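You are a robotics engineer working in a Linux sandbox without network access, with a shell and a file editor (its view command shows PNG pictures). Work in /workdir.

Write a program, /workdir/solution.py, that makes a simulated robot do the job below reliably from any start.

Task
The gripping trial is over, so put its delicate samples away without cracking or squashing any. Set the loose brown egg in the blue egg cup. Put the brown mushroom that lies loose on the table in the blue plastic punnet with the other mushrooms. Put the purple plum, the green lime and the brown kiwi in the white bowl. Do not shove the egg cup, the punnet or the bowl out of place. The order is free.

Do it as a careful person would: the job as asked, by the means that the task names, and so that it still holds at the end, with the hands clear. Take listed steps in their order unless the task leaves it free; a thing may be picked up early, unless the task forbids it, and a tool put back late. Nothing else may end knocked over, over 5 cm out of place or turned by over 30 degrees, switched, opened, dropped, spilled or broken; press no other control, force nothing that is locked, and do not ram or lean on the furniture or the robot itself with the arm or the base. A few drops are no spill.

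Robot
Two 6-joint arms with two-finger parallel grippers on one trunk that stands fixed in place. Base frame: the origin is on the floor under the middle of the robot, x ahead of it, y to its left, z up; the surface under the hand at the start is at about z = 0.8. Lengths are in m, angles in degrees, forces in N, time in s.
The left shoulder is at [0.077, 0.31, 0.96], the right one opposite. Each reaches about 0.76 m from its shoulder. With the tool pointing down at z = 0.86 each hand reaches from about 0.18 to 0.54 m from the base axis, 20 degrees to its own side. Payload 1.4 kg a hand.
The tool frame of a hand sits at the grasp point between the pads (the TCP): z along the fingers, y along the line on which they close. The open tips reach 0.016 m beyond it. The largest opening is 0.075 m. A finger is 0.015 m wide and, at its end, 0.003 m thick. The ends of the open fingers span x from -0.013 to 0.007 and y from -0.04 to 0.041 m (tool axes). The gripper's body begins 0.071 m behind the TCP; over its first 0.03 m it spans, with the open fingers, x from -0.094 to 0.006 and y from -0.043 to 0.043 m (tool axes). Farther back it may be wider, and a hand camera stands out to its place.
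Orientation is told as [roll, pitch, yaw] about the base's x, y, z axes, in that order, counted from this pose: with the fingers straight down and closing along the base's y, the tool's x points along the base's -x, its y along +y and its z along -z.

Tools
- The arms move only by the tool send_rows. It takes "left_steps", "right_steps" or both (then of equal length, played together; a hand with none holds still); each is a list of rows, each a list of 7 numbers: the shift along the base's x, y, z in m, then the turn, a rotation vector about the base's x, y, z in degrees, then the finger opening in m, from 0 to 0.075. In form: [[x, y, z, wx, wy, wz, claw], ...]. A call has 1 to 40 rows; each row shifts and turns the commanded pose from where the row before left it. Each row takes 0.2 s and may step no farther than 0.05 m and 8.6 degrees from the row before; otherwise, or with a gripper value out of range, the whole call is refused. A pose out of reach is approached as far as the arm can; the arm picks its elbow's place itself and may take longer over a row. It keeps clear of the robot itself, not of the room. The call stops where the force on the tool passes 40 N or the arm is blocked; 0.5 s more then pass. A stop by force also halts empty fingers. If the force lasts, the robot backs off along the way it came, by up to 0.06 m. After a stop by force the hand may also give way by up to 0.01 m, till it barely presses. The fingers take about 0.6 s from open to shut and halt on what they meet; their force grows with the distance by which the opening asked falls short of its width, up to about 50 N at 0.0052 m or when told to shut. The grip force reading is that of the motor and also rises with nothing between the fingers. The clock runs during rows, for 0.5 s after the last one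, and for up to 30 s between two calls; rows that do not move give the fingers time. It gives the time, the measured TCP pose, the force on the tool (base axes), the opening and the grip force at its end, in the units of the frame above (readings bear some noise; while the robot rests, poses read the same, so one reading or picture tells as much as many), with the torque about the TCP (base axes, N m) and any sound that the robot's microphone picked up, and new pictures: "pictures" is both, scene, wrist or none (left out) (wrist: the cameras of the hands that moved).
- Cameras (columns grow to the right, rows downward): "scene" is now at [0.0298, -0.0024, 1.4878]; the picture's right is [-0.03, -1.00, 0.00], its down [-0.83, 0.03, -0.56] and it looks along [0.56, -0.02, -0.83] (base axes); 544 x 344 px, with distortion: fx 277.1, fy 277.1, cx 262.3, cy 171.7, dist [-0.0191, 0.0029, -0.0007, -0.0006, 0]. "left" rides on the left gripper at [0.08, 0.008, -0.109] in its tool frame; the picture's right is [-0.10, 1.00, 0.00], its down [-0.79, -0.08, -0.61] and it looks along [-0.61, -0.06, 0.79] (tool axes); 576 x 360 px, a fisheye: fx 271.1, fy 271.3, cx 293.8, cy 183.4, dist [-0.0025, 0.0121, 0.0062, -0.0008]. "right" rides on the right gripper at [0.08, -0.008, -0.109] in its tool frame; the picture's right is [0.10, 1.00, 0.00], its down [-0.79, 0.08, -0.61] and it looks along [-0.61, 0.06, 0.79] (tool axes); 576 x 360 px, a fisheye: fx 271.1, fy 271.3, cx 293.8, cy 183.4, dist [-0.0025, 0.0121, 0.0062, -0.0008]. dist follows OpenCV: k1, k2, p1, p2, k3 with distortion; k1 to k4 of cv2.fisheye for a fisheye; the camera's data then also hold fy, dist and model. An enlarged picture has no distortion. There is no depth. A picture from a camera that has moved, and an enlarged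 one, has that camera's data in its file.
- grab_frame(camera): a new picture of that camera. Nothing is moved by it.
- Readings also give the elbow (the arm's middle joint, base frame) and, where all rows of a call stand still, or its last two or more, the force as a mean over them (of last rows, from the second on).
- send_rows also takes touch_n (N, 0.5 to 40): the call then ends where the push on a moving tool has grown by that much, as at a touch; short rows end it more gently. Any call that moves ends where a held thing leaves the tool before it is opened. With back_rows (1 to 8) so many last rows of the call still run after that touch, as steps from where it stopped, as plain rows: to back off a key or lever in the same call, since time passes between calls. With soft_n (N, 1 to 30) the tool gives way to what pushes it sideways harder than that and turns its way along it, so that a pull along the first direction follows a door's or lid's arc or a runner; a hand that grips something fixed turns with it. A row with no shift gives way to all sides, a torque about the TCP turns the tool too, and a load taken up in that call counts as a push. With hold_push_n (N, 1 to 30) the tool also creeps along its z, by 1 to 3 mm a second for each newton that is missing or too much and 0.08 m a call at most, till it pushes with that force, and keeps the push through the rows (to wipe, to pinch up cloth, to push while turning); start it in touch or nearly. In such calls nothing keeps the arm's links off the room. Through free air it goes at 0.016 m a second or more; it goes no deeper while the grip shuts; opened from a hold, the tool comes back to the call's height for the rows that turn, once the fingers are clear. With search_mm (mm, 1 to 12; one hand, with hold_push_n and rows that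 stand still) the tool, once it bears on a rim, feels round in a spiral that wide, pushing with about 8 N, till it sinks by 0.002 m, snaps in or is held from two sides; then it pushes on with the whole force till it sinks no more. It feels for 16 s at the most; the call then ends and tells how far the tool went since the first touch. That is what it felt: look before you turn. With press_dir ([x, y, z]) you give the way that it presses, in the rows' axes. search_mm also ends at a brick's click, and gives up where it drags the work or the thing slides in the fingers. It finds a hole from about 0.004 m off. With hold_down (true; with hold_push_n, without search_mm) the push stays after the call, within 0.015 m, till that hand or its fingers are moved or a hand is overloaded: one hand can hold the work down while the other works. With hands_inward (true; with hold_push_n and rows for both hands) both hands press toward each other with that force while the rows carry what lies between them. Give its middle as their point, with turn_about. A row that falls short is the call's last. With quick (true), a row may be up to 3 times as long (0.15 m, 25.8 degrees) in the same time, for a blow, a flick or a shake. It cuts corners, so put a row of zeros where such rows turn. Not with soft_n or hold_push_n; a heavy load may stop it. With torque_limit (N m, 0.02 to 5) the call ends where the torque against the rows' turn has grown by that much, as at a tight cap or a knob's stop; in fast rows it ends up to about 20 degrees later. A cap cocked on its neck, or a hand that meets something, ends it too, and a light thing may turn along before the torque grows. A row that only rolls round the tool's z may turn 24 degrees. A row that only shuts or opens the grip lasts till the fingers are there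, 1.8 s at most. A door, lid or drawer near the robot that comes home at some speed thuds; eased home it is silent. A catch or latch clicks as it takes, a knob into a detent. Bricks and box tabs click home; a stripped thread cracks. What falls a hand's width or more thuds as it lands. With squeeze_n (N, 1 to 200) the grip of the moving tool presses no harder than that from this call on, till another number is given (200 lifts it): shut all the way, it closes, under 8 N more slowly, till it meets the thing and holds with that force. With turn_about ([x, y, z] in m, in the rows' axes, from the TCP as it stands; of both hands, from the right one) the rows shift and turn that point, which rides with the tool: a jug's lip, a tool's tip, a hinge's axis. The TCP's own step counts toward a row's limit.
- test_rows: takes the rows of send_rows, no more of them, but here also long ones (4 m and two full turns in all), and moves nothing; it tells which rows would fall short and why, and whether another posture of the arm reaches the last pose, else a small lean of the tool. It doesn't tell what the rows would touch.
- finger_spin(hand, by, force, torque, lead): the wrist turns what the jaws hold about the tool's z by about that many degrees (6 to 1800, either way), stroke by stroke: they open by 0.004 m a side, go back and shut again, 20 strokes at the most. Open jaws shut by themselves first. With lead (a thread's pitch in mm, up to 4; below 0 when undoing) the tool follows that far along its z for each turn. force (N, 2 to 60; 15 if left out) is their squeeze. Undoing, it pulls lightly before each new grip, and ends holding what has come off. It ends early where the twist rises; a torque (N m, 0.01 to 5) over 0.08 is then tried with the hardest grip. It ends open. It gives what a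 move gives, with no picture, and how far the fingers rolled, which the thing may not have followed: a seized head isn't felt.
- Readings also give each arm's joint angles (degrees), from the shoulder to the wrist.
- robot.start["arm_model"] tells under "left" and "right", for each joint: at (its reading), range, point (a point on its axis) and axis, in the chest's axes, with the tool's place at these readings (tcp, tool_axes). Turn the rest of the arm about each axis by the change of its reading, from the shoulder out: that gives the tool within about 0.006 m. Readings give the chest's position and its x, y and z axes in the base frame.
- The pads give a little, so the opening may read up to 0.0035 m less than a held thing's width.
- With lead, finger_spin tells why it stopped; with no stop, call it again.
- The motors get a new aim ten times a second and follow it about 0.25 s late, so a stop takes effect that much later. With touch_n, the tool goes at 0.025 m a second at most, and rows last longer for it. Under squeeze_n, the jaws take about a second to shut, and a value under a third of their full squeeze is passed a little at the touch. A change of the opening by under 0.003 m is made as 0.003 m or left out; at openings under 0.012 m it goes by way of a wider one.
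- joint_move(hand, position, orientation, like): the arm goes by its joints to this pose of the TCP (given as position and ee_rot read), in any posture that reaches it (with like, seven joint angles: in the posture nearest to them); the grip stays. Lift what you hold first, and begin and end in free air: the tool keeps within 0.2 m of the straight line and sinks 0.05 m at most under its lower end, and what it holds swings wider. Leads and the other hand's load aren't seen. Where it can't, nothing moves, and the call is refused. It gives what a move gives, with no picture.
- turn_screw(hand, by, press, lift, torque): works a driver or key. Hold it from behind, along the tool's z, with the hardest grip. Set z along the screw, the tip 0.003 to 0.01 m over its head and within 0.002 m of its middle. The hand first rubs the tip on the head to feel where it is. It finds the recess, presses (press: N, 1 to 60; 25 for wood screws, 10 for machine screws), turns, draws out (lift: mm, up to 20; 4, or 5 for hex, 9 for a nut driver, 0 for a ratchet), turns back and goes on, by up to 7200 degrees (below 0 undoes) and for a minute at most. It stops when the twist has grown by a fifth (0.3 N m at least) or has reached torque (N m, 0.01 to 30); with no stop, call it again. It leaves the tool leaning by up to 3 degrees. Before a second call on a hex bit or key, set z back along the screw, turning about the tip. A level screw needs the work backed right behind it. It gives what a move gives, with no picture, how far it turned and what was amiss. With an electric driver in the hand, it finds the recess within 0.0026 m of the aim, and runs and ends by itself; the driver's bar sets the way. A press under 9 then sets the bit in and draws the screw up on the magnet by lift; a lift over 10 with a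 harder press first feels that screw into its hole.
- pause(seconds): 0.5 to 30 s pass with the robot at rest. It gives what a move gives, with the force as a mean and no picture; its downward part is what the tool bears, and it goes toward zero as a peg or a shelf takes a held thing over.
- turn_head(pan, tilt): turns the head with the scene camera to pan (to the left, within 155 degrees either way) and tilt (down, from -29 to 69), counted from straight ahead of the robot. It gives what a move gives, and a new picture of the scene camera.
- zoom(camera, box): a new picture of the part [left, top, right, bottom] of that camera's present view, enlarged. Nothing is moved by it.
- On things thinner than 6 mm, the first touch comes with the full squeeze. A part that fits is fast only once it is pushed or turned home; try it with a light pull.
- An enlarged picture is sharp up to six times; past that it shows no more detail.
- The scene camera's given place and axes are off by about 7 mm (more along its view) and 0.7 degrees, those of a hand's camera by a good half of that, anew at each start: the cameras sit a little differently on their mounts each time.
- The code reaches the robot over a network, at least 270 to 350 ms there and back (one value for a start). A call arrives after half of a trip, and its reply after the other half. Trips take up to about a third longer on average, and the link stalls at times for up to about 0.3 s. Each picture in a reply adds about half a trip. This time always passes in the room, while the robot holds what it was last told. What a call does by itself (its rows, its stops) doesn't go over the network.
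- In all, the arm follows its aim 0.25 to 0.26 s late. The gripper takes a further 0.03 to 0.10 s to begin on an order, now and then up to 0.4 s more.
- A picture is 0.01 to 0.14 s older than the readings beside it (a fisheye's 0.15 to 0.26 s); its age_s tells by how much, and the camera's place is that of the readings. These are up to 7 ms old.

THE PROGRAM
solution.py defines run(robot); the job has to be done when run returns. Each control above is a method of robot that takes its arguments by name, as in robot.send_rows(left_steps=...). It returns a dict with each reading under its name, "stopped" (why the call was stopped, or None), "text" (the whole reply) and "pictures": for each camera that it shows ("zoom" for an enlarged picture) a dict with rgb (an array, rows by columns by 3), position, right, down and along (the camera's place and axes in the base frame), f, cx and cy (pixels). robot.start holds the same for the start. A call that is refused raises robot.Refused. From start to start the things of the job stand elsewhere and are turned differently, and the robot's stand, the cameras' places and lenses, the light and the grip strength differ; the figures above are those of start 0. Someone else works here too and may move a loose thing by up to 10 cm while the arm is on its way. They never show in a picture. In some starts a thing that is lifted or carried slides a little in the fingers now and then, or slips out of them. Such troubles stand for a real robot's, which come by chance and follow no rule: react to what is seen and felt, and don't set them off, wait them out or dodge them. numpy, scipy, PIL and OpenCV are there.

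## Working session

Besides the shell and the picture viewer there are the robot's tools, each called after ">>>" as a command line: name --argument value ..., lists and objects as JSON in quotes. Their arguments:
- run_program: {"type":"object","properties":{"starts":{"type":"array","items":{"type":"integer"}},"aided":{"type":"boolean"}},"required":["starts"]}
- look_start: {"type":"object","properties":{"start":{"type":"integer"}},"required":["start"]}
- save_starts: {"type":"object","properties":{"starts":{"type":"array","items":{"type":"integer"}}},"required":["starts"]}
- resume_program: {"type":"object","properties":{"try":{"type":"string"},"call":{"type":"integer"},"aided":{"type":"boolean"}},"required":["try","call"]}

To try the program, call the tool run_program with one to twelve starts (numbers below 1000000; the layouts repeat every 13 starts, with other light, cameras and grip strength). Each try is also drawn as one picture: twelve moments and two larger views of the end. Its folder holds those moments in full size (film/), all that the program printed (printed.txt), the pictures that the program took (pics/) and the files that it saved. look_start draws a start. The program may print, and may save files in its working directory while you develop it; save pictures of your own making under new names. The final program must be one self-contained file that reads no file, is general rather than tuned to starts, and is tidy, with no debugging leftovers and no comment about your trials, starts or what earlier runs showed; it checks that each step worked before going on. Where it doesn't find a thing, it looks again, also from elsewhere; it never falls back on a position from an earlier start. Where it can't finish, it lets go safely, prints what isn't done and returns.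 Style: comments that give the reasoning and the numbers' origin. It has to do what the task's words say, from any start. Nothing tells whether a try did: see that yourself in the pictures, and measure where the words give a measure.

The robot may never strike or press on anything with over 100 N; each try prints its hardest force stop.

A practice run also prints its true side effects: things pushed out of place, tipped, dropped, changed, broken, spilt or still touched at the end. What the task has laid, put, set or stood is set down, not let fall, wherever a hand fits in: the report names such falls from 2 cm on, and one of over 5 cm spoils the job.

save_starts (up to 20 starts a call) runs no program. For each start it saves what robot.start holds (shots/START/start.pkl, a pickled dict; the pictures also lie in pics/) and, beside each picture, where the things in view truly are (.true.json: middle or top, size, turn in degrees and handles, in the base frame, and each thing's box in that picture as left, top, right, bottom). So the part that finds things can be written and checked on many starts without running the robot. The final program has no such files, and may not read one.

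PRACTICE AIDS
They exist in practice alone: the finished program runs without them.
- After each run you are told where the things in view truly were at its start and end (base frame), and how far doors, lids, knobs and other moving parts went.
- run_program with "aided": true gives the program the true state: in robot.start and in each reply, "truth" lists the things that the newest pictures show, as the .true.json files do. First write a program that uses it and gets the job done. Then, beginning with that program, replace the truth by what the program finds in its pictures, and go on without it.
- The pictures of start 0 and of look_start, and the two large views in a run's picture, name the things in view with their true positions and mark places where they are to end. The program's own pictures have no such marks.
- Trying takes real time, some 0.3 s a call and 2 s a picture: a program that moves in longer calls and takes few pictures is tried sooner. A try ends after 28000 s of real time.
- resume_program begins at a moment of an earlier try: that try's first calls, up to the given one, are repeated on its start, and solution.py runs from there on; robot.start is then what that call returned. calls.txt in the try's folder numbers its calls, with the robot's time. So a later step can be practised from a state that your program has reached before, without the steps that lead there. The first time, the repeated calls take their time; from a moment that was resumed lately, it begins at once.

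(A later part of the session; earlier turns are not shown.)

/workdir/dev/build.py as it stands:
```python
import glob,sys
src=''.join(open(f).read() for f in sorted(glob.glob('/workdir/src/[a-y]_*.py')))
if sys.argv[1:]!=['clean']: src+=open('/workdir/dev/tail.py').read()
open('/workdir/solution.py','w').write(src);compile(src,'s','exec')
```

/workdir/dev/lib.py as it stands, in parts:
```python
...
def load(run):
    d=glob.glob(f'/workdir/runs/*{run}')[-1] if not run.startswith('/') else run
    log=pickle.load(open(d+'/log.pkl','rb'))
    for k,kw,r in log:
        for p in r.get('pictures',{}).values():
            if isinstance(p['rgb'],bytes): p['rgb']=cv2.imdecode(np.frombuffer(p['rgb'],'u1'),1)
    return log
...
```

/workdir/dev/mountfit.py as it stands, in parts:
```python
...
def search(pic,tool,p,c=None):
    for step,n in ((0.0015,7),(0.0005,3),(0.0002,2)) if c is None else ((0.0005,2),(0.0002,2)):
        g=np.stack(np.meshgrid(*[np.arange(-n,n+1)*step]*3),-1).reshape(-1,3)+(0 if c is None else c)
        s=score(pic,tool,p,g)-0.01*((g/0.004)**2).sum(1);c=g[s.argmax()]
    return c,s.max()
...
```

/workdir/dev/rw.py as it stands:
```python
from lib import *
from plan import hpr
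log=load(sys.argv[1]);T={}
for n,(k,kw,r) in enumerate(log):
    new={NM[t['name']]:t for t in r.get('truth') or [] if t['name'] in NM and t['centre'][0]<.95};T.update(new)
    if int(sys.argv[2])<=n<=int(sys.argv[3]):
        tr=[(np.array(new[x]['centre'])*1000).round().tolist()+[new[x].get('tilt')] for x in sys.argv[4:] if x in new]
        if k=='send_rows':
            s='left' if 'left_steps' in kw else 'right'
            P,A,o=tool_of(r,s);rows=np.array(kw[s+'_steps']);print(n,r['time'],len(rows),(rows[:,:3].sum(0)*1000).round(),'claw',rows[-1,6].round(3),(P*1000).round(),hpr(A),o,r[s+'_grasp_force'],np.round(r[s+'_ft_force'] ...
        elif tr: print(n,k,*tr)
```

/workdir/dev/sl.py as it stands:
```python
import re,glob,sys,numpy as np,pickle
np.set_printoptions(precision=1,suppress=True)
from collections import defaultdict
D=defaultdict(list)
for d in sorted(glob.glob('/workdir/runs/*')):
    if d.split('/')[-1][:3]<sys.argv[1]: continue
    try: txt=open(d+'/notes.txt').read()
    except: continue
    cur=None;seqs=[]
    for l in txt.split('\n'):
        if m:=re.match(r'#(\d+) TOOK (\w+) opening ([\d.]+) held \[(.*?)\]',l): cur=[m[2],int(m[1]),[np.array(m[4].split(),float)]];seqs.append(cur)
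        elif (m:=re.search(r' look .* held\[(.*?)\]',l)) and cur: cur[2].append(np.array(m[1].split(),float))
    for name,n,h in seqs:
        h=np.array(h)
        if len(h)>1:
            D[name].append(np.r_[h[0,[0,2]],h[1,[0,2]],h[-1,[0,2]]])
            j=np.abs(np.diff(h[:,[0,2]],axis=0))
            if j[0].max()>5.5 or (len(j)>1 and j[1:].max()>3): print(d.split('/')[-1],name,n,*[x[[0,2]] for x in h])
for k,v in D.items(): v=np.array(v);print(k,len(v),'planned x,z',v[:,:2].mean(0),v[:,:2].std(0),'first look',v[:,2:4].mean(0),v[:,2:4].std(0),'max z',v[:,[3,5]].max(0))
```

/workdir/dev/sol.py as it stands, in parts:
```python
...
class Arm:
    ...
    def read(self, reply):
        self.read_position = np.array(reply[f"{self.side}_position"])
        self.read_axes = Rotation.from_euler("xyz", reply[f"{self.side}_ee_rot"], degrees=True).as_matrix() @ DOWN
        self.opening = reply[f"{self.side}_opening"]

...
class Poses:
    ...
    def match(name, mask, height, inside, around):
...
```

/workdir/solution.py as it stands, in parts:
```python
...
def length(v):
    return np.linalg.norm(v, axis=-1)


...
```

```bash
cd /workdir/dev; cat lib.py; cat grip.py; python - <<'E'
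from lib import *
log=load('017_start63')
for n in (183,184,185,186):
    k,kw,r=log[n]; print(n,k,r.get('text','')[:700]); print()
E
```

```text
import glob,pickle,json,sys,time
src=''.join(open(f).read() for f in sorted(glob.glob('/workdir/src/[a-y]_*.py')))
open('/workdir/dev/sol.py','w').write(src)
sys.path.insert(0,'/workdir/dev')
from sol import *
np.set_printoptions(precision=1,suppress=True,linewidth=170)
def tool_of(r,h): return np.array(r[h+'_position']),Rotation.from_euler('xyz',r[h+'_ee_rot'],degrees=True).as_matrix()@DOWN,r[h+'_opening']
def draw(im,pic,pts,col,hull=True):
    px=pic.pixels(pts)
    if hull: cv2.polylines(im,[cv2.convexHull((px*8).round().astype('i4'))],True,col,1,cv2.LINE_AA,3)
    else:
        for p in px: cv2.circle(im,tuple(int(v) for v in p.round()),1,col,-1)
def sheet(ims,cols,w,path='/workdir/dev/m1.png'):
    ims=[cv2.resize(i,(w,int(w*i.shape[0]/i.shape[1])),interpolation=cv2.INTER_AREA) for i in ims]
    rows=[]
    for i in range(0,len(ims),cols):
        r=ims[i:i+cols];h=max(a.shape[0] for a in r)
        r=[np.pad(a,((0,h-a.shape[0]),(0,0),(0,0))) for a in r]+[np.zeros((h,w,3),'u1')]*(cols-len(r));rows.append(np.hstack(r))
    cv2.imwrite(path,np.vstack(rows))
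def load(run):
    d=glob.glob(f'/workdir/runs/*{run}')[-1] if not run.startswith('/') else run
    log=pickle.load(open(d+'/log.pkl','rb'))
    for k,kw,r in log:
        for p in r.get('pictures',{}).values():
            if isinstance(p['rgb'],bytes): p['rgb']=cv2.imdecode(np.frombuffer(p['rgb'],'u1'),1)
    return log
def pics(log,ns,cols=3,w=480):
    ims=[]
    for n in ns:
        for p in log[n][2].get('pictures',{}).values():
            im=p['rgb'][...,::-1].copy();cv2.putText(im,str(n),(5,20),0,.7,(0,255,0),2);ims.append(im)
    sheet(ims,cols,w)
NM={"egg":EGG,"egg cup":CUP,"brown mushroom":MUSHROOM,"mushroom punnet":PUNNET,"plum":PLUM,"cereal bowl":BOWL,"lime":LIME,"kiwi":KIWI}
def true_things(th):
    W={}
    for t in th:
        if t['name'] in NM:
            n=NM[t['name']];p=np.array(t['centre'])
            if n in VESSELS: p[2]=TABLE
            if n==MUSHROOM and t.get('tilt',0)<25: p[2]+=0.0048
            W[n]=Thing(n,p)
    return W
class FakeRobot:
    def __init__(s,log): s.start=log[0][2]
def views(run):
    """yield (n, camera, Picture, arm, truth things, wide picture)"""
    log=load(run);arms={h:Arm(FakeRobot(log),h) for h in('left','right')};W={};wide=None
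    for n,(k,kw,r) in enumerate(log):
        if 'left_position' in r:
            for a in arms.values(): a.read(r)
        W={**W,**true_things(r.get('truth') or [])}
        if n and r.get('pictures'):
            cam=kw.get('camera','scene');arm=arms.get(cam);d=list(r['pictures'].values())[0]
            yield n,cam,k=='zoom',d,arm,W
from relook import *
log=load(sys.argv[1]);W={}
for n,(k,kw,r) in enumerate(log):
    true_oriented(r.get('truth'),W)
    if k=='send_rows':
        h='left' if 'left_steps' in kw else 'right'
        if 'squeeze_n' in kw and kw[h+'_steps'][0][6]==0:
            P,R,o=tool_of(r,h);name=min(HOME,key=lambda m:length(W[m].position-P) if m in W else 9)
            s=f"{n} {name[:4]} read z {P[2]*1000:.0f} open {o*1000:.1f} before {(W[name].position-P)@R*1000}";c=0
            for k2,kw2,r2 in log[n+1:]:
                if k2=='turn_head': break
                if k2=='send_rows': rr=r2
                if k2=='grab_frame':
                    W2={};true_oriented(r2.get('truth'),W2);P,R,o=tool_of(rr,h)
                    if name in W2 and c<3: s+=f" | {o*1000:.1f} {(W2[name].position-P)@R*1000}";c+=1
            print(s)
183 grab_frame taken

184 send_rows time: 346.8
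left_position: [0.6137, 0.1776, 0.851]
left_ee_rot: [-18.7, 5.8, 91.8]
left_ft_force: [0.1, 0.7, 1.4]
left_mean force: [0.38, 0.47, 1.87]
left_moment: [0.0, 0.07, -0.04]
left_opening: 0.0422
left_grasp_force: 6.5
left_joint angles: [7.3, 52.8, 0.0, 61.6, 46.2, 87.5, 100.5]
left_elbow: [0.2879, 0.2711, 1.12]
right_position: [0.2566, -0.618, 0.9815]
right_ee_rot: [0.0, -12.1, -55.0]
right_ft_force: [1.0, -2.5, 0.2]
right_mean force: [1.13, -1.58, 0.14]
right_moment: [-0.03, 0.02, 0.05]
right_opening: 0.075
right_grasp_force: 0.1
right_joint angles: [-58.2, 21.1, 0.0, 78.2, 68.6, 89.4, -3.1]
right_elbow: [0.121, -0.3981, 1.2064]
left joints allow a turn about the tool's z of: [70.0,

185 send_rows time: 351.0
left_position: [0.6082, 0.1783, 0.9624]
left_ee_rot: [-18.4, 5.6, 91.7]
left_ft_force: [7.6, -1.5, 2.1]
left_moment: [-0.03, 0.02, -0.01]
left_opening: 0.0422
left_grasp_force: 6.3
left_joint angles: [7.4, 52.9, 0.0, 35.8, 72.3, 87.6, 100.4]
left_elbow: [0.289, 0.2699, 1.1189]
right_position: [0.2566, -0.618, 0.9815]
right_ee_rot: [0.0, -12.1, -55.0]
right_ft_force: [0.9, -0.7, -0.7]
right_moment: [-0.01, -0.08, 0.04]
right_opening: 0.075
right_grasp_force: 0.1
right_joint angles: [-58.2, 21.1, 0.0, 78.2, 68.6, 89.4, -3.1]
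right_elbow: [0.121, -0.3981, 1.2064]
left joints allow a turn about the tool's z of: [10.0, -10.0]
chest position: [0.0001, 0.0002, 0.9599]
chest axes: [[1.0,

186 send_rows time: 352.7
left_position: [0.6012, 0.2016, 0.9472]
left_ee_rot: [-14.1, 10.1, 93.3]
left_ft_force: [-0.1, 0.1, -1.2]
left_moment: [0.1, 0.03, 0.02]
left_opening: 0.0342
left_grasp_force: 0.0
left_joint angles: [3.4, 53.0, 0.0, 39.3, 72.5, 81.9, 99.0]
left_elbow: [0.2901, 0.2859, 1.1191]
right_position: [0.2568, -0.6178, 0.9816]
right_ee_rot: [0.0, -12.1, -55.0]
right_ft_force: [0.8, -1.5, -0.1]
right_moment: [0.0, 0.0, 0.01]
right_opening: 0.075
right_grasp_force: 0.1
right_joint angles: [-58.2, 21.1, 0.0, 78.2, 68.6, 89.4, -3.1]
right_elbow: [0.121, -0.3981, 1.2064]
left joints allow a turn about the tool's z of: [10.0, -10.0]
chest position: [0.0001, 0.0002, 0.9599]
chest axes: [[1.0, 0.0
```

```bash
cd /workdir/dev; python sl.py 012 | cut -c1-200; python rw.py 013_start27 1 400 mushroom | grep -B3 -A1 "left the tool" | cut -c1-220; grep -l "slipped" ../runs/*/printed.txt
```

```text
013_start13 kiwi 28 [-2.8  2.1] [-1.9 11.8]
013_start23 mushroom 110 [-4.3  1.4] [-1.8  9.4] [-4.4 12.6]
013_start29 mushroom 111 [-2.4  3. ] [-0.2  5.6] [4.1 2. ]
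014_start41 mushroom 107 [-4.8  3.3] [-4.5  6.1] [-0.9  6.7]
014_start45 mushroom 107 [-4.7  1.7] [-4.7  1.6] [ 4.1 -6.3] [-1.5 -2.3]
017_start63 egg 207 [-6.3  7.2] [-3.  16.2] [-16.9  28.6] [-20.6  35.6] [-20.1  35.7]
017_start71 mushroom 110 [-4.3  0. ] [-5.2  0.7] [ 6.4 -7.2] [-2.4 -3.5]
kiwi 42 planned x,z [-4.5  3. ] [1.7 2.3] first look [-3.8  3.3] [2.  2.9] max z [11.8 11.8]
lime 41 planned x,z [-3.8  2. ] [1.7 1.6] first look [-3.8  2.2] [2.3 2. ] max z [6.2 6.2]
plum 41 planned x,z [-4.9  1.3] [1.6 2.1] first look [-6.   2.6] [2.  2.8] max z [9.  9.8]
mushroom 41 planned x,z [-3.4  1.4] [1.3 1.4] first look [-3.4  3.1] [1.8 2.1] max z [ 9.4 12.6]
egg 43 planned x,z [-2.4  4.7] [5.5 1.7] first look [-2.8  5.2] [5.7 2.8] max z [16.2 35.7]
121 grab_frame [502.0, -25.0, 818.0, 53]
122 206.3 1 [0. 0. 0.] claw 0.0 [489. -22. 829.] [-11  25   0] 0.0466 3.6 [-2.  2.  1.] None  [502.0, -23.0, 818.0, 53]
123 210.2 15 [  2.  -1. 100.] claw 0.0 [489. -22. 926.] [-11  25   0] 0.0466 3.0 [-7.  6. -2.] None  [503.0, -24.0, 915.0, 53]
124 213.3 15 [131. 161.   7.] claw 0.0 [554.  39. 927.] [-6 30  0] 0.033 0.0 [ 1. -1.  1.] stopped in row 7 (left hand): the held thing left the tool; the commanded pose is now the measured one  [555.0, 3.0, 818.0, 51]
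125 216.4 8 [-72.  65.  -1.] claw 0.0 [482. 103. 921.] [-23  20   1] 0.0001 0.0 [ 6. -3.  1.] None  [555.0, 3.0, 818.0, 51]
../runs/013_start27/printed.txt
../runs/017_start62/printed.txt
../runs/017_start63/printed.txt
../runs/017_start68/printed.txt
```

```bash
cd /workdir/dev; cat > op.py <<'E'
import glob,re,pickle,sys,numpy as np
from collections import defaultdict
C=defaultdict(int);F=defaultdict(list)
for d in sorted(glob.glob('/workdir/runs/*')):
    if d.split('/')[-1][:3]<sys.argv[1]: continue
    try: log=pickle.load(open(d+'/log.pkl','rb'));txt=open(d+'/notes.txt').read()
    except: continue
    took={int(a):b for a,b in re.findall(r'#(\d+) t=\d+ ARRIVED (kiwi|lime|plum|mushroom|egg) cpu',txt)}
    for n,(k,kw,r) in enumerate(log):
        if k=='send_rows' and 'squeeze_n' in kw:
            h='left' if 'left_steps' in kw else 'right'
            if kw[h+'_steps'][0][6]: continue
            name=took.get(max([t for t in took if t<n],default=0));seq=[(r[h+'_opening']*1000,r[h+'_grasp_force'],0)]
            for k2,kw2,r2 in log[n+1:]:
                if k2=='send_rows' and h+'_steps' in kw2:
                    if kw2[h+'_steps'][0][6]: break
                    seq.append((r2[h+'_opening']*1000,r2[h+'_grasp_force'],r2['time']-r['time']))
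            s=np.array(seq);C[name]+=1;F[name].append(s[0,:2])
            if np.ptp(s[:,0])>0.35: print(d.split('/')[-1],name,' '.join(f'{o:.1f}/{f:.1f}@{t:.0f}' for o,f,t in seq))
print(dict(C))
for k,v in F.items(): print(k,np.percentile(v,[0,10,50,90,100],axis=0).T.round(1).tolist())
E
python op.py 012
```

```text
012_start11 kiwi 50.8/2.7@0 50.4/3.1@3 50.4/3.1@7 50.4/3.2@12
012_start11 egg 42.7/6.0@0 42.7/5.8@4 42.3/4.4@8 42.3/4.6@11 42.3/4.9@13 42.3/4.9@17
013_start15 mushroom 44.0/9.6@0 43.1/7.3@4 43.1/6.6@8 43.1/6.6@12 43.1/7.4@15 43.1/6.6@19
013_start17 egg 42.4/7.3@0 42.4/7.5@4 42.4/7.2@10 41.6/3.5@15 41.6/3.4@18 41.6/3.9@19 41.6/4.0@20 41.6/4.6@22
013_start22 lime 46.0/5.3@0 45.6/4.3@3 45.6/4.3@9 45.6/4.5@16
013_start23 mushroom 46.6/3.6@0 43.2/7.3@4 43.2/7.1@8 43.2/8.0@11 43.2/7.7@12 43.2/7.6@16
013_start24 mushroom 46.6/2.7@0 46.6/3.2@4 46.6/3.2@8 46.6/3.1@13 45.4/5.2@14 45.4/4.8@16 45.4/4.7@17 45.4/4.7@20 45.4/4.7@22 45.4/4.2@24 45.4/4.1@26 45.4/4.7@28 45.4/4.0@30 45.4/4.8@32 45.4/4.5@34 45.4/4.2@36 45.4/4.2@37 45.4/4.1@40 45.4/5.0@42 45.4/4.8@45 45.4/4.4@51 45.4/4.5@55 45.4/4.4@58
013_start27 mushroom 46.6/3.6@0 46.6/3.0@4 33.0/0.0@7 0.1/0.0@10
014_start42 plum 48.6/2.7@0 45.9/7.9@4 45.9/7.5@10 45.9/7.8@16
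014_start44 mushroom 44.8/12.8@0 43.2/8.4@4 43.2/8.1@8 43.2/7.7@12 43.2/7.8@16
014_start46 mushroom 45.5/5.9@0 45.1/5.4@3 45.1/5.1@5 45.1/5.4@6 45.1/5.5@8 45.1/5.4@9 45.1/5.3@16 45.1/5.2@21 45.1/5.5@24 45.1/4.8@28
016_start59 plum 46.8/5.7@0 46.4/4.3@4 46.4/4.5@7 46.4/4.9@13
017_start60 plum 47.9/4.5@0 47.5/3.9@4 47.5/4.0@10 47.5/4.2@15
017_start61 egg 41.4/5.1@0 41.4/5.8@4 41.0/3.5@11 41.0/3.4@15 41.0/3.4@18 41.0/3.6@19
017_start62 plum 48.6/6.1@0 48.2/5.6@4 48.2/5.2@5 48.2/5.5@10 48.2/5.2@16 48.2/5.0@17 48.2/4.9@18
017_start62 mushroom 46.4/2.2@0 46.4/3.0@4 25.9/0.0@8
017_start63 egg 42.2/6.5@0 42.2/6.3@4 34.2/0.0@6
017_start64 kiwi 51.5/1.4@0 48.6/8.5@3 49.1/8.1@11 49.1/7.7@17
017_start68 mushroom 45.2/4.9@0 21.1/0.1@4
017_start68 mushroom 44.8/4.3@0 43.4/7.6@4 43.4/6.8@8 43.4/7.1@11 43.4/7.1@14 43.4/7.5@17 43.4/7.3@18 43.4/7.0@20 43.4/7.0@21
017_start70 mushroom 44.6/13.4@0 43.6/7.1@4 43.4/6.2@8 43.4/6.7@12 43.4/6.8@16
{'kiwi': 42, 'lime': 41, 'plum': 41, 'mushroom': 44, 'egg': 45}
kiwi [[49.3, 49.4, 50.3, 51.5, 54.7], [1.4, 2.7, 5.2, 7.1, 7.3]]
lime [[44.8, 45.2, 45.5, 46.9, 51.0], [2.6, 3.0, 6.0, 6.7, 7.4]]
plum [[46.2, 46.7, 47.9, 49.8, 50.5], [2.5, 3.0, 4.5, 6.0, 6.7]]
mushroom [[44.0, 44.3, 46.4, 46.6, 46.8], [2.0, 2.6, 3.4, 9.5, 13.4]]
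egg [[40.6, 40.7, 41.4, 42.4, 42.7], [2.6, 4.6, 6.3, 7.4, 8.6]]
```

```bash
cd /workdir/dev; python build.py; python - <<'E'
import pickle
tab=[(pickle.load(open(f'/workdir/shots/{k}/start.pkl','rb'))['left_position'],q) for k,q in zip((0,2,4,6,7,8),(6,8,11,15,20,28))]
open('/workdir/solution.py','a').write(f'''
_run2 = run
def run(robot):
    global SQUEEZE
    SQUEEZE = float(min({tab!r}, key=lambda t: length(np.array(t[0]) - robot.start["left_position"]))[1])
    print("PROBE squeeze", SQUEEZE)
    _run2(robot)
''')
print(tab)
E
```

```text
[([0.3517, 0.5072, 0.8916], 6), ([0.3162, 0.5471, 0.8885], 8), ([0.3971, 0.3023, 0.8851], 11), ([0.3468, 0.5134, 0.8866], 15), ([0.3964, 0.2991, 0.8857], 20), ([0.3218, 0.542, 0.8869], 28)]
```

>>> run_program --starts '[0,2,4,6,7,8]' --aided true

```text
start 0: the program ran to its end; ended at 275 s after 152 calls; force stops 0; side effects: none; picture: runs/018_start0/film.png
truly, at the start (base frame, m): egg middle [0.486, 0.345, 0.819], turned 170.0 degrees; egg cup middle [0.469, 0.204, 0.831], turned -169.0 degrees; brown mushroom middle [0.377, 0.164, 0.819], turned -33.0 degrees; mushroom punnet middle [0.578, 0.07, 0.825], turned -90.0 degrees; plum middle [0.553, -0.389, 0.827]; cereal bowl middle [0.581, -0.185, 0.834], turned 90.0 degrees; lime middle [0.442, -0.404, 0.824]; kiwi middle [0.404, -0.179, 0.823]; small brown mushroom middle [0.553, 0.009, 0.821], turned -50.0 degrees; small brown mushroom middle [0.583, 0.045, 0.82], turned 42.0 degrees; white mushroom middle [0.62, 0.04, 0.818], turned -132.0 degrees; small brown mushroom middle [0.556, 0.133, 0.82], turned 109.0 degrees
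truly, at the end (base frame, m): egg middle [0.469, 0.204, 0.859], turned 164.0 degrees; egg cup middle [0.469, 0.204, 0.831], turned -170.0 degrees; brown mushroom middle [0.542, 0.077, 0.822], turned 43.0 degrees; mushroom punnet middle [0.578, 0.07, 0.825], turned -90.0 degrees; plum middle [0.578, -0.146, 0.852]; cereal bowl middle [0.581, -0.185, 0.834], turned 90.0 degrees; lime middle [0.548, -0.186, 0.846]; kiwi middle [0.606, -0.185, 0.836]; force gauge middle [0.511, -0.93, 1.042], slid to -0.0 (shut 0.0, open 0.065)
truly, parts that move: left soft finger upper link turns from 0 (shut) to 40 (open) degrees: -0.1 at the start, -0.1 to -0.1 on the way, -0.1 at the end; left soft finger tip turns from 0 (shut) to 40 (open) degrees: -0 at the start, -0 to -0 on the way, -0 at the end; left soft finger lower link turns from 0 (shut) to 40 (open) degrees: -0.1 at the start, -0.1 to -0.1 on the way, -0.1 at the end; left soft finger root turns from 0 (shut) to 40 (open) degrees: -0.2 at the start, -0.2 to -0.2 on the way, -0.2 at the end; air pump switch slides from 0 (shut) to 16 (open) mm: 0 at the start, 0 to 0 on the way, 0 at the end; right soft finger tip turns from 0 (shut) to 40 (open) degrees: -0 at the start, -0 to -0 on the way, -0 at the end; right soft finger upper link turns from 0 (shut) to 40 (open) degrees: -0.1 at the start, -0.1 to -0.1 on the way, -0.1 at the end; force gauge slides from 0 (shut) to 65 (open) mm: -0 at the start, -0 to -0 on the way, -0 at the end
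PROBE squeeze 6.0
the kiwi is in the bowl
the lime is in the bowl
the plum is in the bowl
the mushroom is in the punnet
the egg is in the egg cup

start 2: the program ran to its end; ended at 288 s after 161 calls; force stops 0; side effects: none; picture: runs/018_start2/film.png
truly, at the start (base frame, m): egg middle [0.507, 0.402, 0.819], turned -163.0 degrees; egg cup middle [0.618, 0.268, 0.831], turned 53.0 degrees; brown mushroom middle [0.421, 0.125, 0.819], turned -179.0 degrees; mushroom punnet middle [0.624, 0.12, 0.825], turned -90.0 degrees; plum middle [0.577, -0.343, 0.827]; cereal bowl middle [0.632, -0.064, 0.834], turned 2.0 degrees; lime middle [0.662, -0.272, 0.824]; kiwi middle [0.505, 0.064, 0.823]; small brown mushroom middle [0.599, 0.059, 0.821], turned -50.0 degrees
truly, at the end (base frame, m): egg middle [0.618, 0.268, 0.86], turned -92.0 degrees; egg cup middle [0.618, 0.268, 0.831], turned 53.0 degrees; brown mushroom middle [0.602, 0.131, 0.823], turned -168.0 degrees; mushroom punnet middle [0.624, 0.12, 0.825], turned -90.0 degrees; plum middle [0.65, -0.101, 0.86]; cereal bowl middle [0.632, -0.064, 0.834], turned 2.0 degrees; lime middle [0.599, -0.082, 0.85]; kiwi middle [0.648, -0.057, 0.833]; force gauge middle [0.561, -0.88, 1.042], slid to -0.0 (shut 0.0, open 0.065)
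truly, parts that move: left soft finger upper link turns from 0 (shut) to 40 (open) degrees: -0.1 at the start, -0.1 to -0.1 on the way, -0.1 at the end; left soft finger tip turns from 0 (shut) to 40 (open) degrees: -0 at the start, -0 to -0 on the way, -0 at the end; left soft finger lower link turns from 0 (shut) to 40 (open) degrees: -0.1 at the start, -0.1 to -0.1 on the way, -0.1 at the end; left soft finger root turns from 0 (shut) to 40 (open) degrees: -0.2 at the start, -0.2 to -0.2 on the way, -0.2 at the end; right soft finger tip turns from 0 (shut) to 40 (open) degrees: -0 at the start, -0 to -0 on the way, -0 at the end; right soft finger upper link turns from 0 (shut) to 40 (open) degrees: -0.1 at the start, -0.1 to -0.1 on the way, -0.1 at the end; right soft finger lower link turns from 0 (shut) to 40 (open) degrees: -0.1 at the start, -0.1 to -0.1 on the way, -0.1 at the end; right soft finger root turns from 0 (shut) to 40 (open) degrees: -0.2 at the start, -0.2 to -0.2 on the way, -0.2 at the end
PROBE squeeze 8.0
the kiwi is in the bowl
the lime is in the bowl
the plum is in the bowl
the mushroom is in the punnet
the egg is in the egg cup

start 4: the program ran to its end; ended at 284 s after 156 calls; force stops 0; side effects: none; picture: runs/018_start4/film.png
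truly, at the start (base frame, m): egg middle [0.412, 0.438, 0.819], turned -73.0 degrees; egg cup middle [0.432, 0.351, 0.831], turned -112.0 degrees; brown mushroom middle [0.435, 0.277, 0.819], turned -5.0 degrees; mushroom punnet middle [0.54, 0.153, 0.825], turned -90.0 degrees; plum middle [0.505, -0.223, 0.827]; cereal bowl middle [0.53, -0.09, 0.834], turned 90.0 degrees; lime middle [0.468, -0.334, 0.824]; kiwi middle [0.395, 0.055, 0.823]; small brown mushroom middle [0.518, 0.216, 0.82], turned 109.0 degrees; white mushroom middle [0.56, 0.188, 0.819], turned 10.0 degrees; small brown mushroom middle [0.545, 0.128, 0.82], turned 42.0 degrees; small brown mushroom middle [0.515, 0.092, 0.821], turned -50.0 degrees; white mushroom middle [0.582, 0.123, 0.818], turned -132.0 degrees
truly, at the end (base frame, m): egg middle [0.432, 0.351, 0.868], turned -31.0 degrees; egg cup middle [0.432, 0.351, 0.831], turned -112.0 degrees; brown mushroom middle [0.508, 0.156, 0.822], turned 27.0 degrees; mushroom punnet middle [0.54, 0.153, 0.825], turned -90.0 degrees; plum middle [0.496, -0.065, 0.856]; cereal bowl middle [0.53, -0.09, 0.834], turned 90.0 degrees; lime middle [0.509, -0.118, 0.85]; kiwi middle [0.547, -0.078, 0.835]; force gauge middle [0.511, -0.88, 1.042], slid to -0.0 (shut 0.0, open 0.065)
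truly, parts that move: left soft finger upper link turns from 0 (shut) to 40 (open) degrees: -0.1 at the start, -0.1 to -0.1 on the way, -0.1 at the end; left soft finger tip turns from 0 (shut) to 40 (open) degrees: -0 at the start, -0 to -0 on the way, -0 at the end; left soft finger lower link turns from 0 (shut) to 40 (open) degrees: -0.1 at the start, -0.1 to -0.1 on the way, -0.1 at the end; left soft finger root turns from 0 (shut) to 40 (open) degrees: -0.2 at the start, -0.2 to -0.2 on the way, -0.2 at the end; force gauge slides from 0 (shut) to 65 (open) mm: -0 at the start, -0 to -0 on the way, -0 at the end
PROBE squeeze 11.0
the kiwi is in the bowl
the lime is in the bowl
the plum is in the bowl
the mushroom is in the punnet
the egg is in the egg cup

start 6: the program ran to its end; ended at 284 s after 150 calls; force stops 0; side effects: none; picture: runs/018_start6/film.png
truly, at the start (base frame, m): egg middle [0.468, 0.318, 0.819], turned -148.0 degrees; egg cup middle [0.618, 0.282, 0.831], turned 63.0 degrees; brown mushroom middle [0.451, 0.044, 0.819], turned 145.0 degrees; mushroom punnet middle [0.59, 0.086, 0.825], turned -90.0 degrees; plum middle [0.631, -0.36, 0.827]; cereal bowl middle [0.58, -0.144, 0.834], turned -90.0 degrees; lime middle [0.541, -0.379, 0.824]; kiwi middle [0.434, -0.121, 0.823]; small brown mushroom middle [0.565, 0.025, 0.821], turned -50.0 degrees; small brown mushroom middle [0.595, 0.061, 0.82], turned 42.0 degrees; small brown mushroom middle [0.568, 0.149, 0.82], turned 109.0 degrees; white mushroom middle [0.632, 0.056, 0.818], turned -132.0 degrees
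truly, at the end (base frame, m): egg middle [0.618, 0.282, 0.86], turned -49.0 degrees; egg cup middle [0.618, 0.282, 0.831], turned 63.0 degrees; brown mushroom middle [0.557, 0.096, 0.823], turned -160.0 degrees; mushroom punnet middle [0.59, 0.086, 0.825], turned -90.0 degrees; plum middle [0.564, -0.183, 0.857]; cereal bowl middle [0.58, -0.144, 0.834], turned -90.0 degrees; lime middle [0.551, -0.119, 0.855]; kiwi middle [0.598, -0.147, 0.833]; force gauge middle [0.561, -0.88, 1.042], slid to -0.0 (shut 0.0, open 0.065)
truly, parts that move: gauge power key slides from 0 (shut) to 2 (open) mm: -0 at the start, -0 to -0 on the way, -0 at the end; gauge zero key slides from 0 (shut) to 2 (open) mm: -0 at the start, -0 to -0 on the way, -0 at the end; force gauge slides from 0 (shut) to 65 (open) mm: -0 at the start, -0 to -0 on the way, -0 at the end; left soft finger upper link turns from 0 (shut) to 40 (open) degrees: -0.1 at the start, -0.1 to -0.1 on the way, -0.1 at the end; left soft finger tip turns from 0 (shut) to 40 (open) degrees: -0 at the start, -0 to -0 on the way, -0 at the end; left soft finger lower link turns from 0 (shut) to 40 (open) degrees: -0.1 at the start, -0.1 to -0.1 on the way, -0.1 at the end; left soft finger root turns from 0 (shut) to 40 (open) degrees: -0.2 at the start, -0.2 to -0.2 on the way, -0.2 at the end; right soft finger tip turns from 0 (shut) to 40 (open) degrees: -0 at the start, -0 to -0 on the way, -0 at the end
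PROBE squeeze 15.0
the kiwi is in the bowl
the lime is in the bowl
the plum is in the bowl
the mushroom is in the punnet
the egg is in the egg cup

start 7: the program ran to its end; ended at 276 s after 147 calls; force stops 0; side effects: none; picture: runs/018_start7/film.png
truly, at the start (base frame, m): egg middle [0.492, 0.46, 0.82], turned -160.0 degrees; egg cup middle [0.627, 0.36, 0.831], turned 133.0 degrees; brown mushroom middle [0.502, 0.121, 0.819], turned -30.0 degrees; mushroom punnet middle [0.64, 0.159, 0.825], turned -90.0 degrees; plum middle [0.604, -0.227, 0.827]; cereal bowl middle [0.642, -0.065, 0.834], turned -1.0 degrees; lime middle [0.506, -0.142, 0.824]; kiwi middle [0.5, -0.037, 0.823]; small brown mushroom middle [0.618, 0.222, 0.82], turned 109.0 degrees; white mushroom middle [0.66, 0.194, 0.819], turned 10.0 degrees; small brown mushroom middle [0.615, 0.098, 0.821], turned -50.0 degrees; small brown mushroom middle [0.645, 0.134, 0.82], turned 42.0 degrees; white mushroom middle [0.682, 0.129, 0.818], turned -132.0 degrees
truly, at the end (base frame, m): egg middle [0.628, 0.359, 0.859], turned -87.0 degrees; egg cup middle [0.628, 0.36, 0.831], turned 133.0 degrees; brown mushroom middle [0.617, 0.166, 0.823], turned 48.0 degrees; mushroom punnet middle [0.64, 0.159, 0.825], turned -90.0 degrees; plum middle [0.621, -0.098, 0.851]; cereal bowl middle [0.642, -0.065, 0.834], turned -1.0 degrees; lime middle [0.606, -0.052, 0.846]; kiwi middle [0.663, -0.063, 0.835]; force gauge middle [0.611, -0.88, 1.042], slid to -0.0 (shut 0.0, open 0.065)
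truly, parts that move: force gauge slides from 0 (shut) to 65 (open) mm: -0 at the start, -0 to -0 on the way, -0 at the end
PROBE squeeze 20.0
the kiwi is in the bowl
the lime is in the bowl
the plum is in the bowl
the mushroom is in the punnet
the egg is in the egg cup

start 8: the program ran to its end; ended at 302 s after 164 calls; force stops 0; side effects: mushroom broken; picture: runs/018_start8/film.png
truly, at the start (base frame, m): egg middle [0.485, 0.422, 0.82], turned -110.0 degrees; egg cup middle [0.639, 0.302, 0.831], turned -56.0 degrees; brown mushroom middle [0.423, 0.129, 0.819], turned 17.0 degrees; mushroom punnet middle [0.59, 0.162, 0.825], turned -90.0 degrees; plum middle [0.635, -0.335, 0.827]; cereal bowl middle [0.558, -0.155, 0.834], turned 15.0 degrees; lime middle [0.476, -0.36, 0.824]; kiwi middle [0.439, 0.015, 0.823]; small brown mushroom middle [0.568, 0.225, 0.82], turned 109.0 degrees; small brown mushroom middle [0.565, 0.101, 0.821], turned -50.0 degrees
truly, at the end (base frame, m): egg middle [0.639, 0.302, 0.859], turned -83.0 degrees; egg cup middle [0.639, 0.302, 0.831], turned -56.0 degrees; brown mushroom middle [0.566, 0.172, 0.823], turned 61.0 degrees; mushroom punnet middle [0.59, 0.162, 0.825], turned -90.0 degrees; plum middle [0.533, -0.123, 0.852]; cereal bowl middle [0.558, -0.155, 0.834], turned 15.0 degrees; lime middle [0.53, -0.183, 0.849]; kiwi middle [0.575, -0.151, 0.833]; force gauge middle [0.561, -0.88, 1.042], slid to -0.0 (shut 0.0, open 0.065)
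truly, parts that move: left soft finger upper link turns from 0 (shut) to 40 (open) degrees: -0.1 at the start, -0.1 to -0.1 on the way, -0.1 at the end; left soft finger tip turns from 0 (shut) to 40 (open) degrees: -0 at the start, -0 to -0 on the way, -0 at the end; left soft finger lower link turns from 0 (shut) to 40 (open) degrees: -0.1 at the start, -0.1 to -0.1 on the way, -0.1 at the end; left soft finger root turns from 0 (shut) to 40 (open) degrees: -0.2 at the start, -0.2 to -0.2 on the way, -0.2 at the end; air pump switch slides from 0 (shut) to 16 (open) mm: 0 at the start, 0 to 0 on the way, 0 at the end; right soft finger tip turns from 0 (shut) to 40 (open) degrees: -0 at the start, -0 to -0 on the way, -0 at the end; right soft finger upper link turns from 0 (shut) to 40 (open) degrees: -0.1 at the start, -0.1 to -0.1 on the way, -0.1 at the end; right soft finger lower link turns from 0 (shut) to 40 (open) degrees: -0.1 at the start, -0.1 to -0.1 on the way, -0.1 at the end
PROBE squeeze 28.0
the fingers closed to 43 mm on the plum; looking again
the kiwi is in the bowl
the lime is in the bowl
the plum is in the bowl
the mushroom is in the punnet
the egg is in the egg cup
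```

```bash
cd /workdir/dev; sed -e 's/if np.ptp(s\[:,0\])>0.35: print/if np.ptp(s[:,0])>float(sys.argv[2]): print/' -i op.py; python op.py 018 -1 | cut -c1-150; python sl.py 018 | cut -c1-200; grep -i "broke\|crack\|sound" ../runs/018_start8/printed.txt; python - <<'E'
from lib import *
log=load('018_start8')
for n,(k,kw,r) in enumerate(log):
    t=r.get('text','')
    if 'sound' in t or 'crack' in t or 'heard' in t: print(n,k,[l for l in t.split('\n') if 'sound' in l or 'crack' in l or 'heard' in l], [x for x in r if x not in log[0][2]])
log=load('017_start63')
for n,(k,kw,r) in enumerate(log):
    t=r.get('text','')
    if 'sound' in t or 'crack' in t or 'heard' in t or 'thud' in t: print(n,k,[l for l in t.split('\n') if 'sound' in l or 'crack' in l or 'heard' in l or 'thud' in l], [x for x in r if x not in log[0][2]])
print(log[186][2]['text'][-500:]);print(list(log[186][2]))
E
```

```text
018_start0 kiwi 48.8/10.1@0 48.8/9.0@4 48.8/9.1@8 48.8/9.1@14
018_start0 lime 44.9/8.5@0 44.9/7.5@4 44.9/8.0@9 44.9/6.8@14
018_start0 plum 47.6/6.1@0 47.6/6.0@4 47.6/5.4@14 47.6/5.8@16 47.6/5.5@22
018_start0 mushroom 45.2/15.2@0 45.2/6.3@4 45.2/6.5@11 45.2/6.2@15 45.2/6.4@19
018_start0 egg 41.0/5.7@0 41.0/5.2@4 41.0/5.6@10 41.0/5.6@15 41.0/5.5@18
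018_start2 kiwi 49.6/6.4@0 49.6/6.1@4 49.6/6.3@8 49.6/5.2@14
018_start2 lime 49.8/5.3@0 49.8/4.8@4 49.8/5.0@10 49.8/4.8@15
018_start2 plum 45.6/7.4@0 45.6/7.1@4 45.6/7.0@9 45.6/6.4@15
018_start2 mushroom 44.7/5.0@0 44.7/5.5@4 44.7/5.5@8 44.7/5.3@12 44.1/7.6@17 44.1/6.9@18 44.1/7.0@19
018_start2 egg 42.4/8.5@0 42.4/9.1@4 42.4/8.7@5 42.4/8.8@6 42.4/9.2@15 42.4/9.4@19 42.4/8.6@23
018_start4 kiwi 49.3/6.3@0 47.3/12.9@3 47.3/12.6@8 47.3/12.2@15
018_start4 lime 44.1/10.5@0 44.1/10.1@3 44.1/10.2@8 44.1/9.7@14
018_start4 plum 48.6/6.7@0 46.5/12.0@4 46.5/12.3@8 46.5/11.8@13
018_start4 mushroom 45.1/7.6@0 45.1/7.6@4 45.1/8.0@10 45.1/7.2@16 45.1/7.7@21
018_start4 egg 41.6/14.6@0 41.6/14.6@4 41.6/14.5@13 41.6/13.7@16 41.6/14.5@20 41.6/14.4@23
018_start6 kiwi 48.3/10.9@0 48.3/10.0@4 48.3/10.1@10 48.3/10.0@16
018_start6 lime 45.1/9.3@0 44.8/9.6@3 44.8/9.2@9 44.8/9.2@14
018_start6 plum 46.2/12.0@0 45.9/10.9@4 45.9/10.5@14 45.9/10.9@15 45.9/11.0@21
018_start6 mushroom 44.6/9.9@0 44.6/9.4@4 44.6/9.7@10 44.6/9.6@15 44.6/9.5@19
018_start6 egg 41.6/15.1@0 41.6/15.3@4 41.6/15.2@12 41.6/15.5@16 41.6/14.8@19
018_start7 kiwi 47.3/15.7@0 46.5/16.4@4 46.5/16.5@9 46.5/17.0@15
018_start7 lime 43.0/16.1@0 42.7/16.0@4 42.7/16.2@10 42.7/16.4@15
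018_start7 plum 43.7/15.2@0 43.0/16.3@3 42.7/16.8@10 42.7/16.4@15 42.7/16.3@16
018_start7 mushroom 43.7/16.6@0 43.7/16.1@4 43.7/16.3@11 43.0/16.3@15 43.0/16.2@19 43.0/16.6@20 43.0/16.1@21
018_start7 egg 41.6/16.2@0 41.6/16.4@4 41.6/16.3@12 41.6/16.0@16 41.6/15.9@20
018_start8 kiwi 46.0/23.7@0 45.0/24.5@4 45.0/24.3@9 45.0/24.5@15
018_start8 lime 41.5/23.7@0 40.8/26.0@4 40.8/25.4@13 40.8/25.7@14 40.8/25.4@20
018_start8 plum 42.8/23.9@0
018_start8 plum 43.0/24.6@0 42.0/24.4@4 42.0/23.5@9 42.0/24.1@14
018_start8 mushroom 42.0/16.5@0 32.0/24.3@4 31.2/24.2@10 31.0/24.2@14 31.0/23.5@19
018_start8 egg 41.0/26.0@0 41.0/27.5@3 41.0/26.6@5 41.0/26.9@6 41.0/26.9@13 41.0/26.6@17 41.0/26.7@20
{'kiwi': 6, 'lime': 6, 'plum': 7, 'mushroom': 6, 'egg': 6}
kiwi [[46.0, 46.7, 48.6, 49.4, 49.6], [6.3, 6.4, 10.5, 19.7, 23.7]]
lime [[41.5, 42.2, 44.5, 47.4, 49.8], [5.3, 6.9, 9.9, 19.9, 23.7]]
plum [[42.8, 42.9, 45.6, 48.0, 48.6], [6.1, 6.5, 12.0, 24.2, 24.6]]
mushroom [[42.0, 42.8, 44.6, 45.2, 45.2], [5.0, 6.3, 12.6, 16.6, 16.6]]
egg [[41.0, 41.0, 41.6, 42.0, 42.4], [5.7, 7.1, 14.8, 21.1, 26.0]]
018_start8 mushroom 124 [-4.1  3.4] [-4.7  7.2] [-6.  10.3]
kiwi 6 planned x,z [-3.5  2.7] [0.8 1.5] first look [-3.1  2.7] [0.7 2.7] max z [6.2 6.2]
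lime 6 planned x,z [-4.3  1.7] [1.2 1.4] first look [-2.9  1.5] [2.  1.6] max z [3.1 3.1]
plum 6 planned x,z [-4.4  1.5] [1.5 2.8] first look [-4.4  2.9] [2.  3.3] max z [8.2 8.2]
mushroom 6 planned x,z [-3.5  1.6] [0.8 1.4] first look [-4.1  4.1] [0.9 2.1] max z [ 7.2 10.3]
egg 6 planned x,z [0.1 5.5] [4.4 1. ] first look [-0.8  5.8] [3.8 0.6] max z [7.1 6.9]
186 send_rows ['heard: crash'] ["left joints allow a turn about the tool's z of", 'heard', 'stopped in row 4 (left hand)']
, -1.5, -0.1]
right_moment: [0.0, 0.0, 0.01]
right_opening: 0.075
right_grasp_force: 0.1
right_joint angles: [-58.2, 21.1, 0.0, 78.2, 68.6, 89.4, -3.1]
right_elbow: [0.121, -0.3981, 1.2064]
left joints allow a turn about the tool's z of: [10.0, -10.0]
chest position: [0.0001, 0.0002, 0.9599]
chest axes: [[1.0, 0.0, 0.0], [0.0, 1.0, 0.0], [0.0, 0.0, 1.0]]
head pan, tilt: [0.1, 52.1]
heard: crash
stopped in row 4 (left hand): the held thing left the tool; the commanded pose is now the measured one
['stopped', 'text', 'time', 'left_position', 'left_ee_rot', 'left_ft_force', 'left_moment', 'left_opening', 'left_grasp_force', 'left_joint angles', 'left_elbow', 'right_position', 'right_ee_rot', 'right_ft_force', 'right_moment', 'right_opening', 'right_grasp_force', 'right_joint angles', 'right_elbow', "left joints allow a turn about the tool's z of", 'chest position', 'chest axes', 'head pan, tilt', 'heard', 'stopped in row 4 (left hand)', 'truth', 'pictures']
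```

```bash
cd /workdir/dev; cat > sl2.py <<'E'
import re,glob,sys,numpy as np
np.set_printoptions(precision=1,suppress=True)
for d in sorted(glob.glob('/workdir/runs/*')):
    if d.split('/')[-1][:3]<sys.argv[1]: continue
    try: txt=open(d+'/notes.txt').read()
    except: continue
    cur=None;seqs=[]
    for l in txt.split('\n'):
        if m:=re.match(r'#(\d+) TOOK (\w+) opening ([\d.]+) held \[(.*?)\]',l): cur=[m[2],int(m[1]),[np.array(m[4].split(),float)]];seqs.append(cur)
        elif (m:=re.search(r' look .* held\[(.*?)\]',l)) and cur: cur[2].append(np.array(m[1].split(),float))
    s=''
    for name,n,h in seqs:
        h=np.array(h)
        s+=f' | {name[:2]} '+' '.join(f'{a:.0f},{b:.0f}' for a,b in np.diff(h[:4,[0,2]],axis=0)+0.0)
    print(d.split('/')[-1].replace('start',''),s.replace('-0,','0,').replace(',-0',',0'))
E
python sl2.py 013
```

```text
013_13  | ki 1,10 | li 1,-2 | pl 0,0 | mu 0,0 0,1 | eg 0,4 -1,0
013_15  | ki 1,0 -1,1 | ki 1,1 | li 1,2 | pl -1,2 | mu 0,2 -1,1 0,1 | eg -2,-1 0,0
013_17  | ki 1,1 | li 2,-2 | pl 1,2 0,0 0,1 | mu 0,2 0,1 | eg -3,-1 -1,1 1,0 | eg -1,0 0,1
013_18  | ki -1,2 | li 2,0 | pl 0,2 | mu 0,3 -1,2 | eg 2,0 0,0
013_19  | ki -2,0 | li -1,0 | pl -1,1 | mu -1,1 -1,1 | eg 0,1 1,0
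013_20  | ki 0,1 | li 1,2 | pl 1,-2 | mu -1,2 -1,1 0,1 | eg 0,2 0,0
013_21  | ki 1,0 | li 1,-1 | pl -3,1 | mu -1,2 0,1 | eg 1,0 1,0
013_22  | ki 1,1 | li 0,2 | pl -2,0 | mu -4,3 -1,2 | eg -2,3 0,0
013_23  | ki -2,0 | li 0,0 | pl -4,2 | mu 2,8 -3,3 | eg 0,1 0,0
013_24  | ki 0,0 | li 1,0 | pl -2,1 | mu -1,-1 -2,2 0,1 | mu -2,3 -3,1 | eg 
013_27  | ki 2,0 | li -4,2 | pl -2,3 | mu  | eg -3,-1 0,0 1,1 | eg -3,-4 0,0 | mu 2,2 0,0
013_29  | ki 5,-5 | li 1,-1 | pl -2,-1 | mu 2,3 4,-4 | eg -3,-2 0,0
014_17  | ki 0,1 | li -1,-1 | pl 1,0 | mu 1,2 0,1 | eg -3,-1 -2,1
014_22  | ki 0,2 | li -1,2 | pl -1,0 | mu -2,3 0,2 | eg 2,2 0,0 0,-1
014_24  | ki 0,0 | li 0,0 | pl -1,1 | mu 2,5 0,2 | eg 4,2 0,-2
014_27  | ki 2,-1 | li 0,1 | pl -2,4 | mu 1,0 1,-1 | eg -2,0 0,0
014_40  | ki 0,0 | li 0,2 | pl -1,2 | mu 0,-1 0,0 | eg 0,0 0,0
014_41  | ki 2,-1 | li 0,2 | pl -3,2 | mu 0,3 4,1 | eg -5,-2 1,1
014_42  | ki 2,-4 | li 0,-1 | pl -2,-1 | mu -1,2 0,2 | eg -2,-2 0,0
014_43  | ki 2,1 | li 3,-2 | pl 0,-1 | eg -2,0 0,1 | mu -2,2 0,2
014_44  | ki -1,1 | li -1,1 | pl -1,3 | mu -1,1 0,1 | eg 3,1 1,0
014_45  | ki -2,0 | li 0,0 | pl 0,0 | mu 0,0 9,-8 -6,4 | eg 1,2 0,0
014_46  | ki 1,0 | li -1,0 | pl -1,0 | mu 3,0 0,0 0,0 | eg 0,1 0,0
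014_47  | ki 0,0 | li -3,1 | pl -3,3 | mu 1,1 0,1 | eg -2,-1 0,0
016_59  | ki 2,2 | li 0,1 | pl 0,0 | mu 0,1 0,1 | eg 0,0 0,0
017_60  | ki 1,0 | li 0,0 | pl -2,1 | mu 0,2 0,1 | eg 2,2 0,1
017_61  | ki 1,-1 | li 0,1 | pl 0,1 | mu 0,4 -1,2 | eg 2,4 -1,-1
017_62  | ki -1,1 | li 0,0 | pl -2,2 | mu  | eg -2,0 0,0
017_63  | ki -2,4 | li 2,-2 | pl 0,0 | mu 0,0 0,1 | eg  | eg 3,9 -14,12 -4,7
017_64  | ki 2,3 | li 1,0 | pl -3,2 | mu -1,1 0,1 | eg -2,1 -1,1
017_65  | ki 1,-1 | li 2,-2 | pl -2,2 | mu 2,1 0,0 | eg 0,1 0,0
017_66  | ki 2,0 | li -2,2 | pl -2,4 | mu 2,2 0,0 | eg 2,0 0,0
017_67  | ki 0,1 | li 0,2 | pl -1,2 | mu 1,1 0,0 | eg -2,-1 0,0
017_68  | ki 4,-3 | li 0,0 | pl -2,-1 | eg 0,0 -1,1 | mu 0,2 0,2
017_69  | ki 1,0 | li 1,-2 | pl 1,4 | mu 2,2 0,0 | eg 1,1 0,1
017_70  | ki -1,0 | li 0,0 | pl -2,4 | mu 0,1 0,0 | eg -1,0 0,0
017_71  | ki -1,0 | li 0,0 | pl 1,1 | mu -1,1 12,-8 -9,4 | eg 1,1 0,0
018_0  | ki 1,1 | li 1,-2 | pl 1,3 | mu -1,0 0,1 | eg -1,-1 0,0
018_2  | ki 0,-2 | li 0,3 | pl -1,4 | mu -1,1 0,1 | eg -2,0 0,0
018_4  | ki 1,1 | li 2,-2 | pl 1,2 | mu -1,3 0,2 | eg 1,0 0,1
018_6  | ki -2,1 | li 1,0 | pl 0,0 | mu 1,2 -1,1 | eg 0,2 0,0
018_7  | ki 1,-2 | li 1,0 | pl -1,0 | mu -2,4 -3,2 | eg -1,2 0,0
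018_8  | ki 0,1 | li 3,-1 | pl 0,0 | mu -1,4 -1,3 | eg -2,-1 0,0
```

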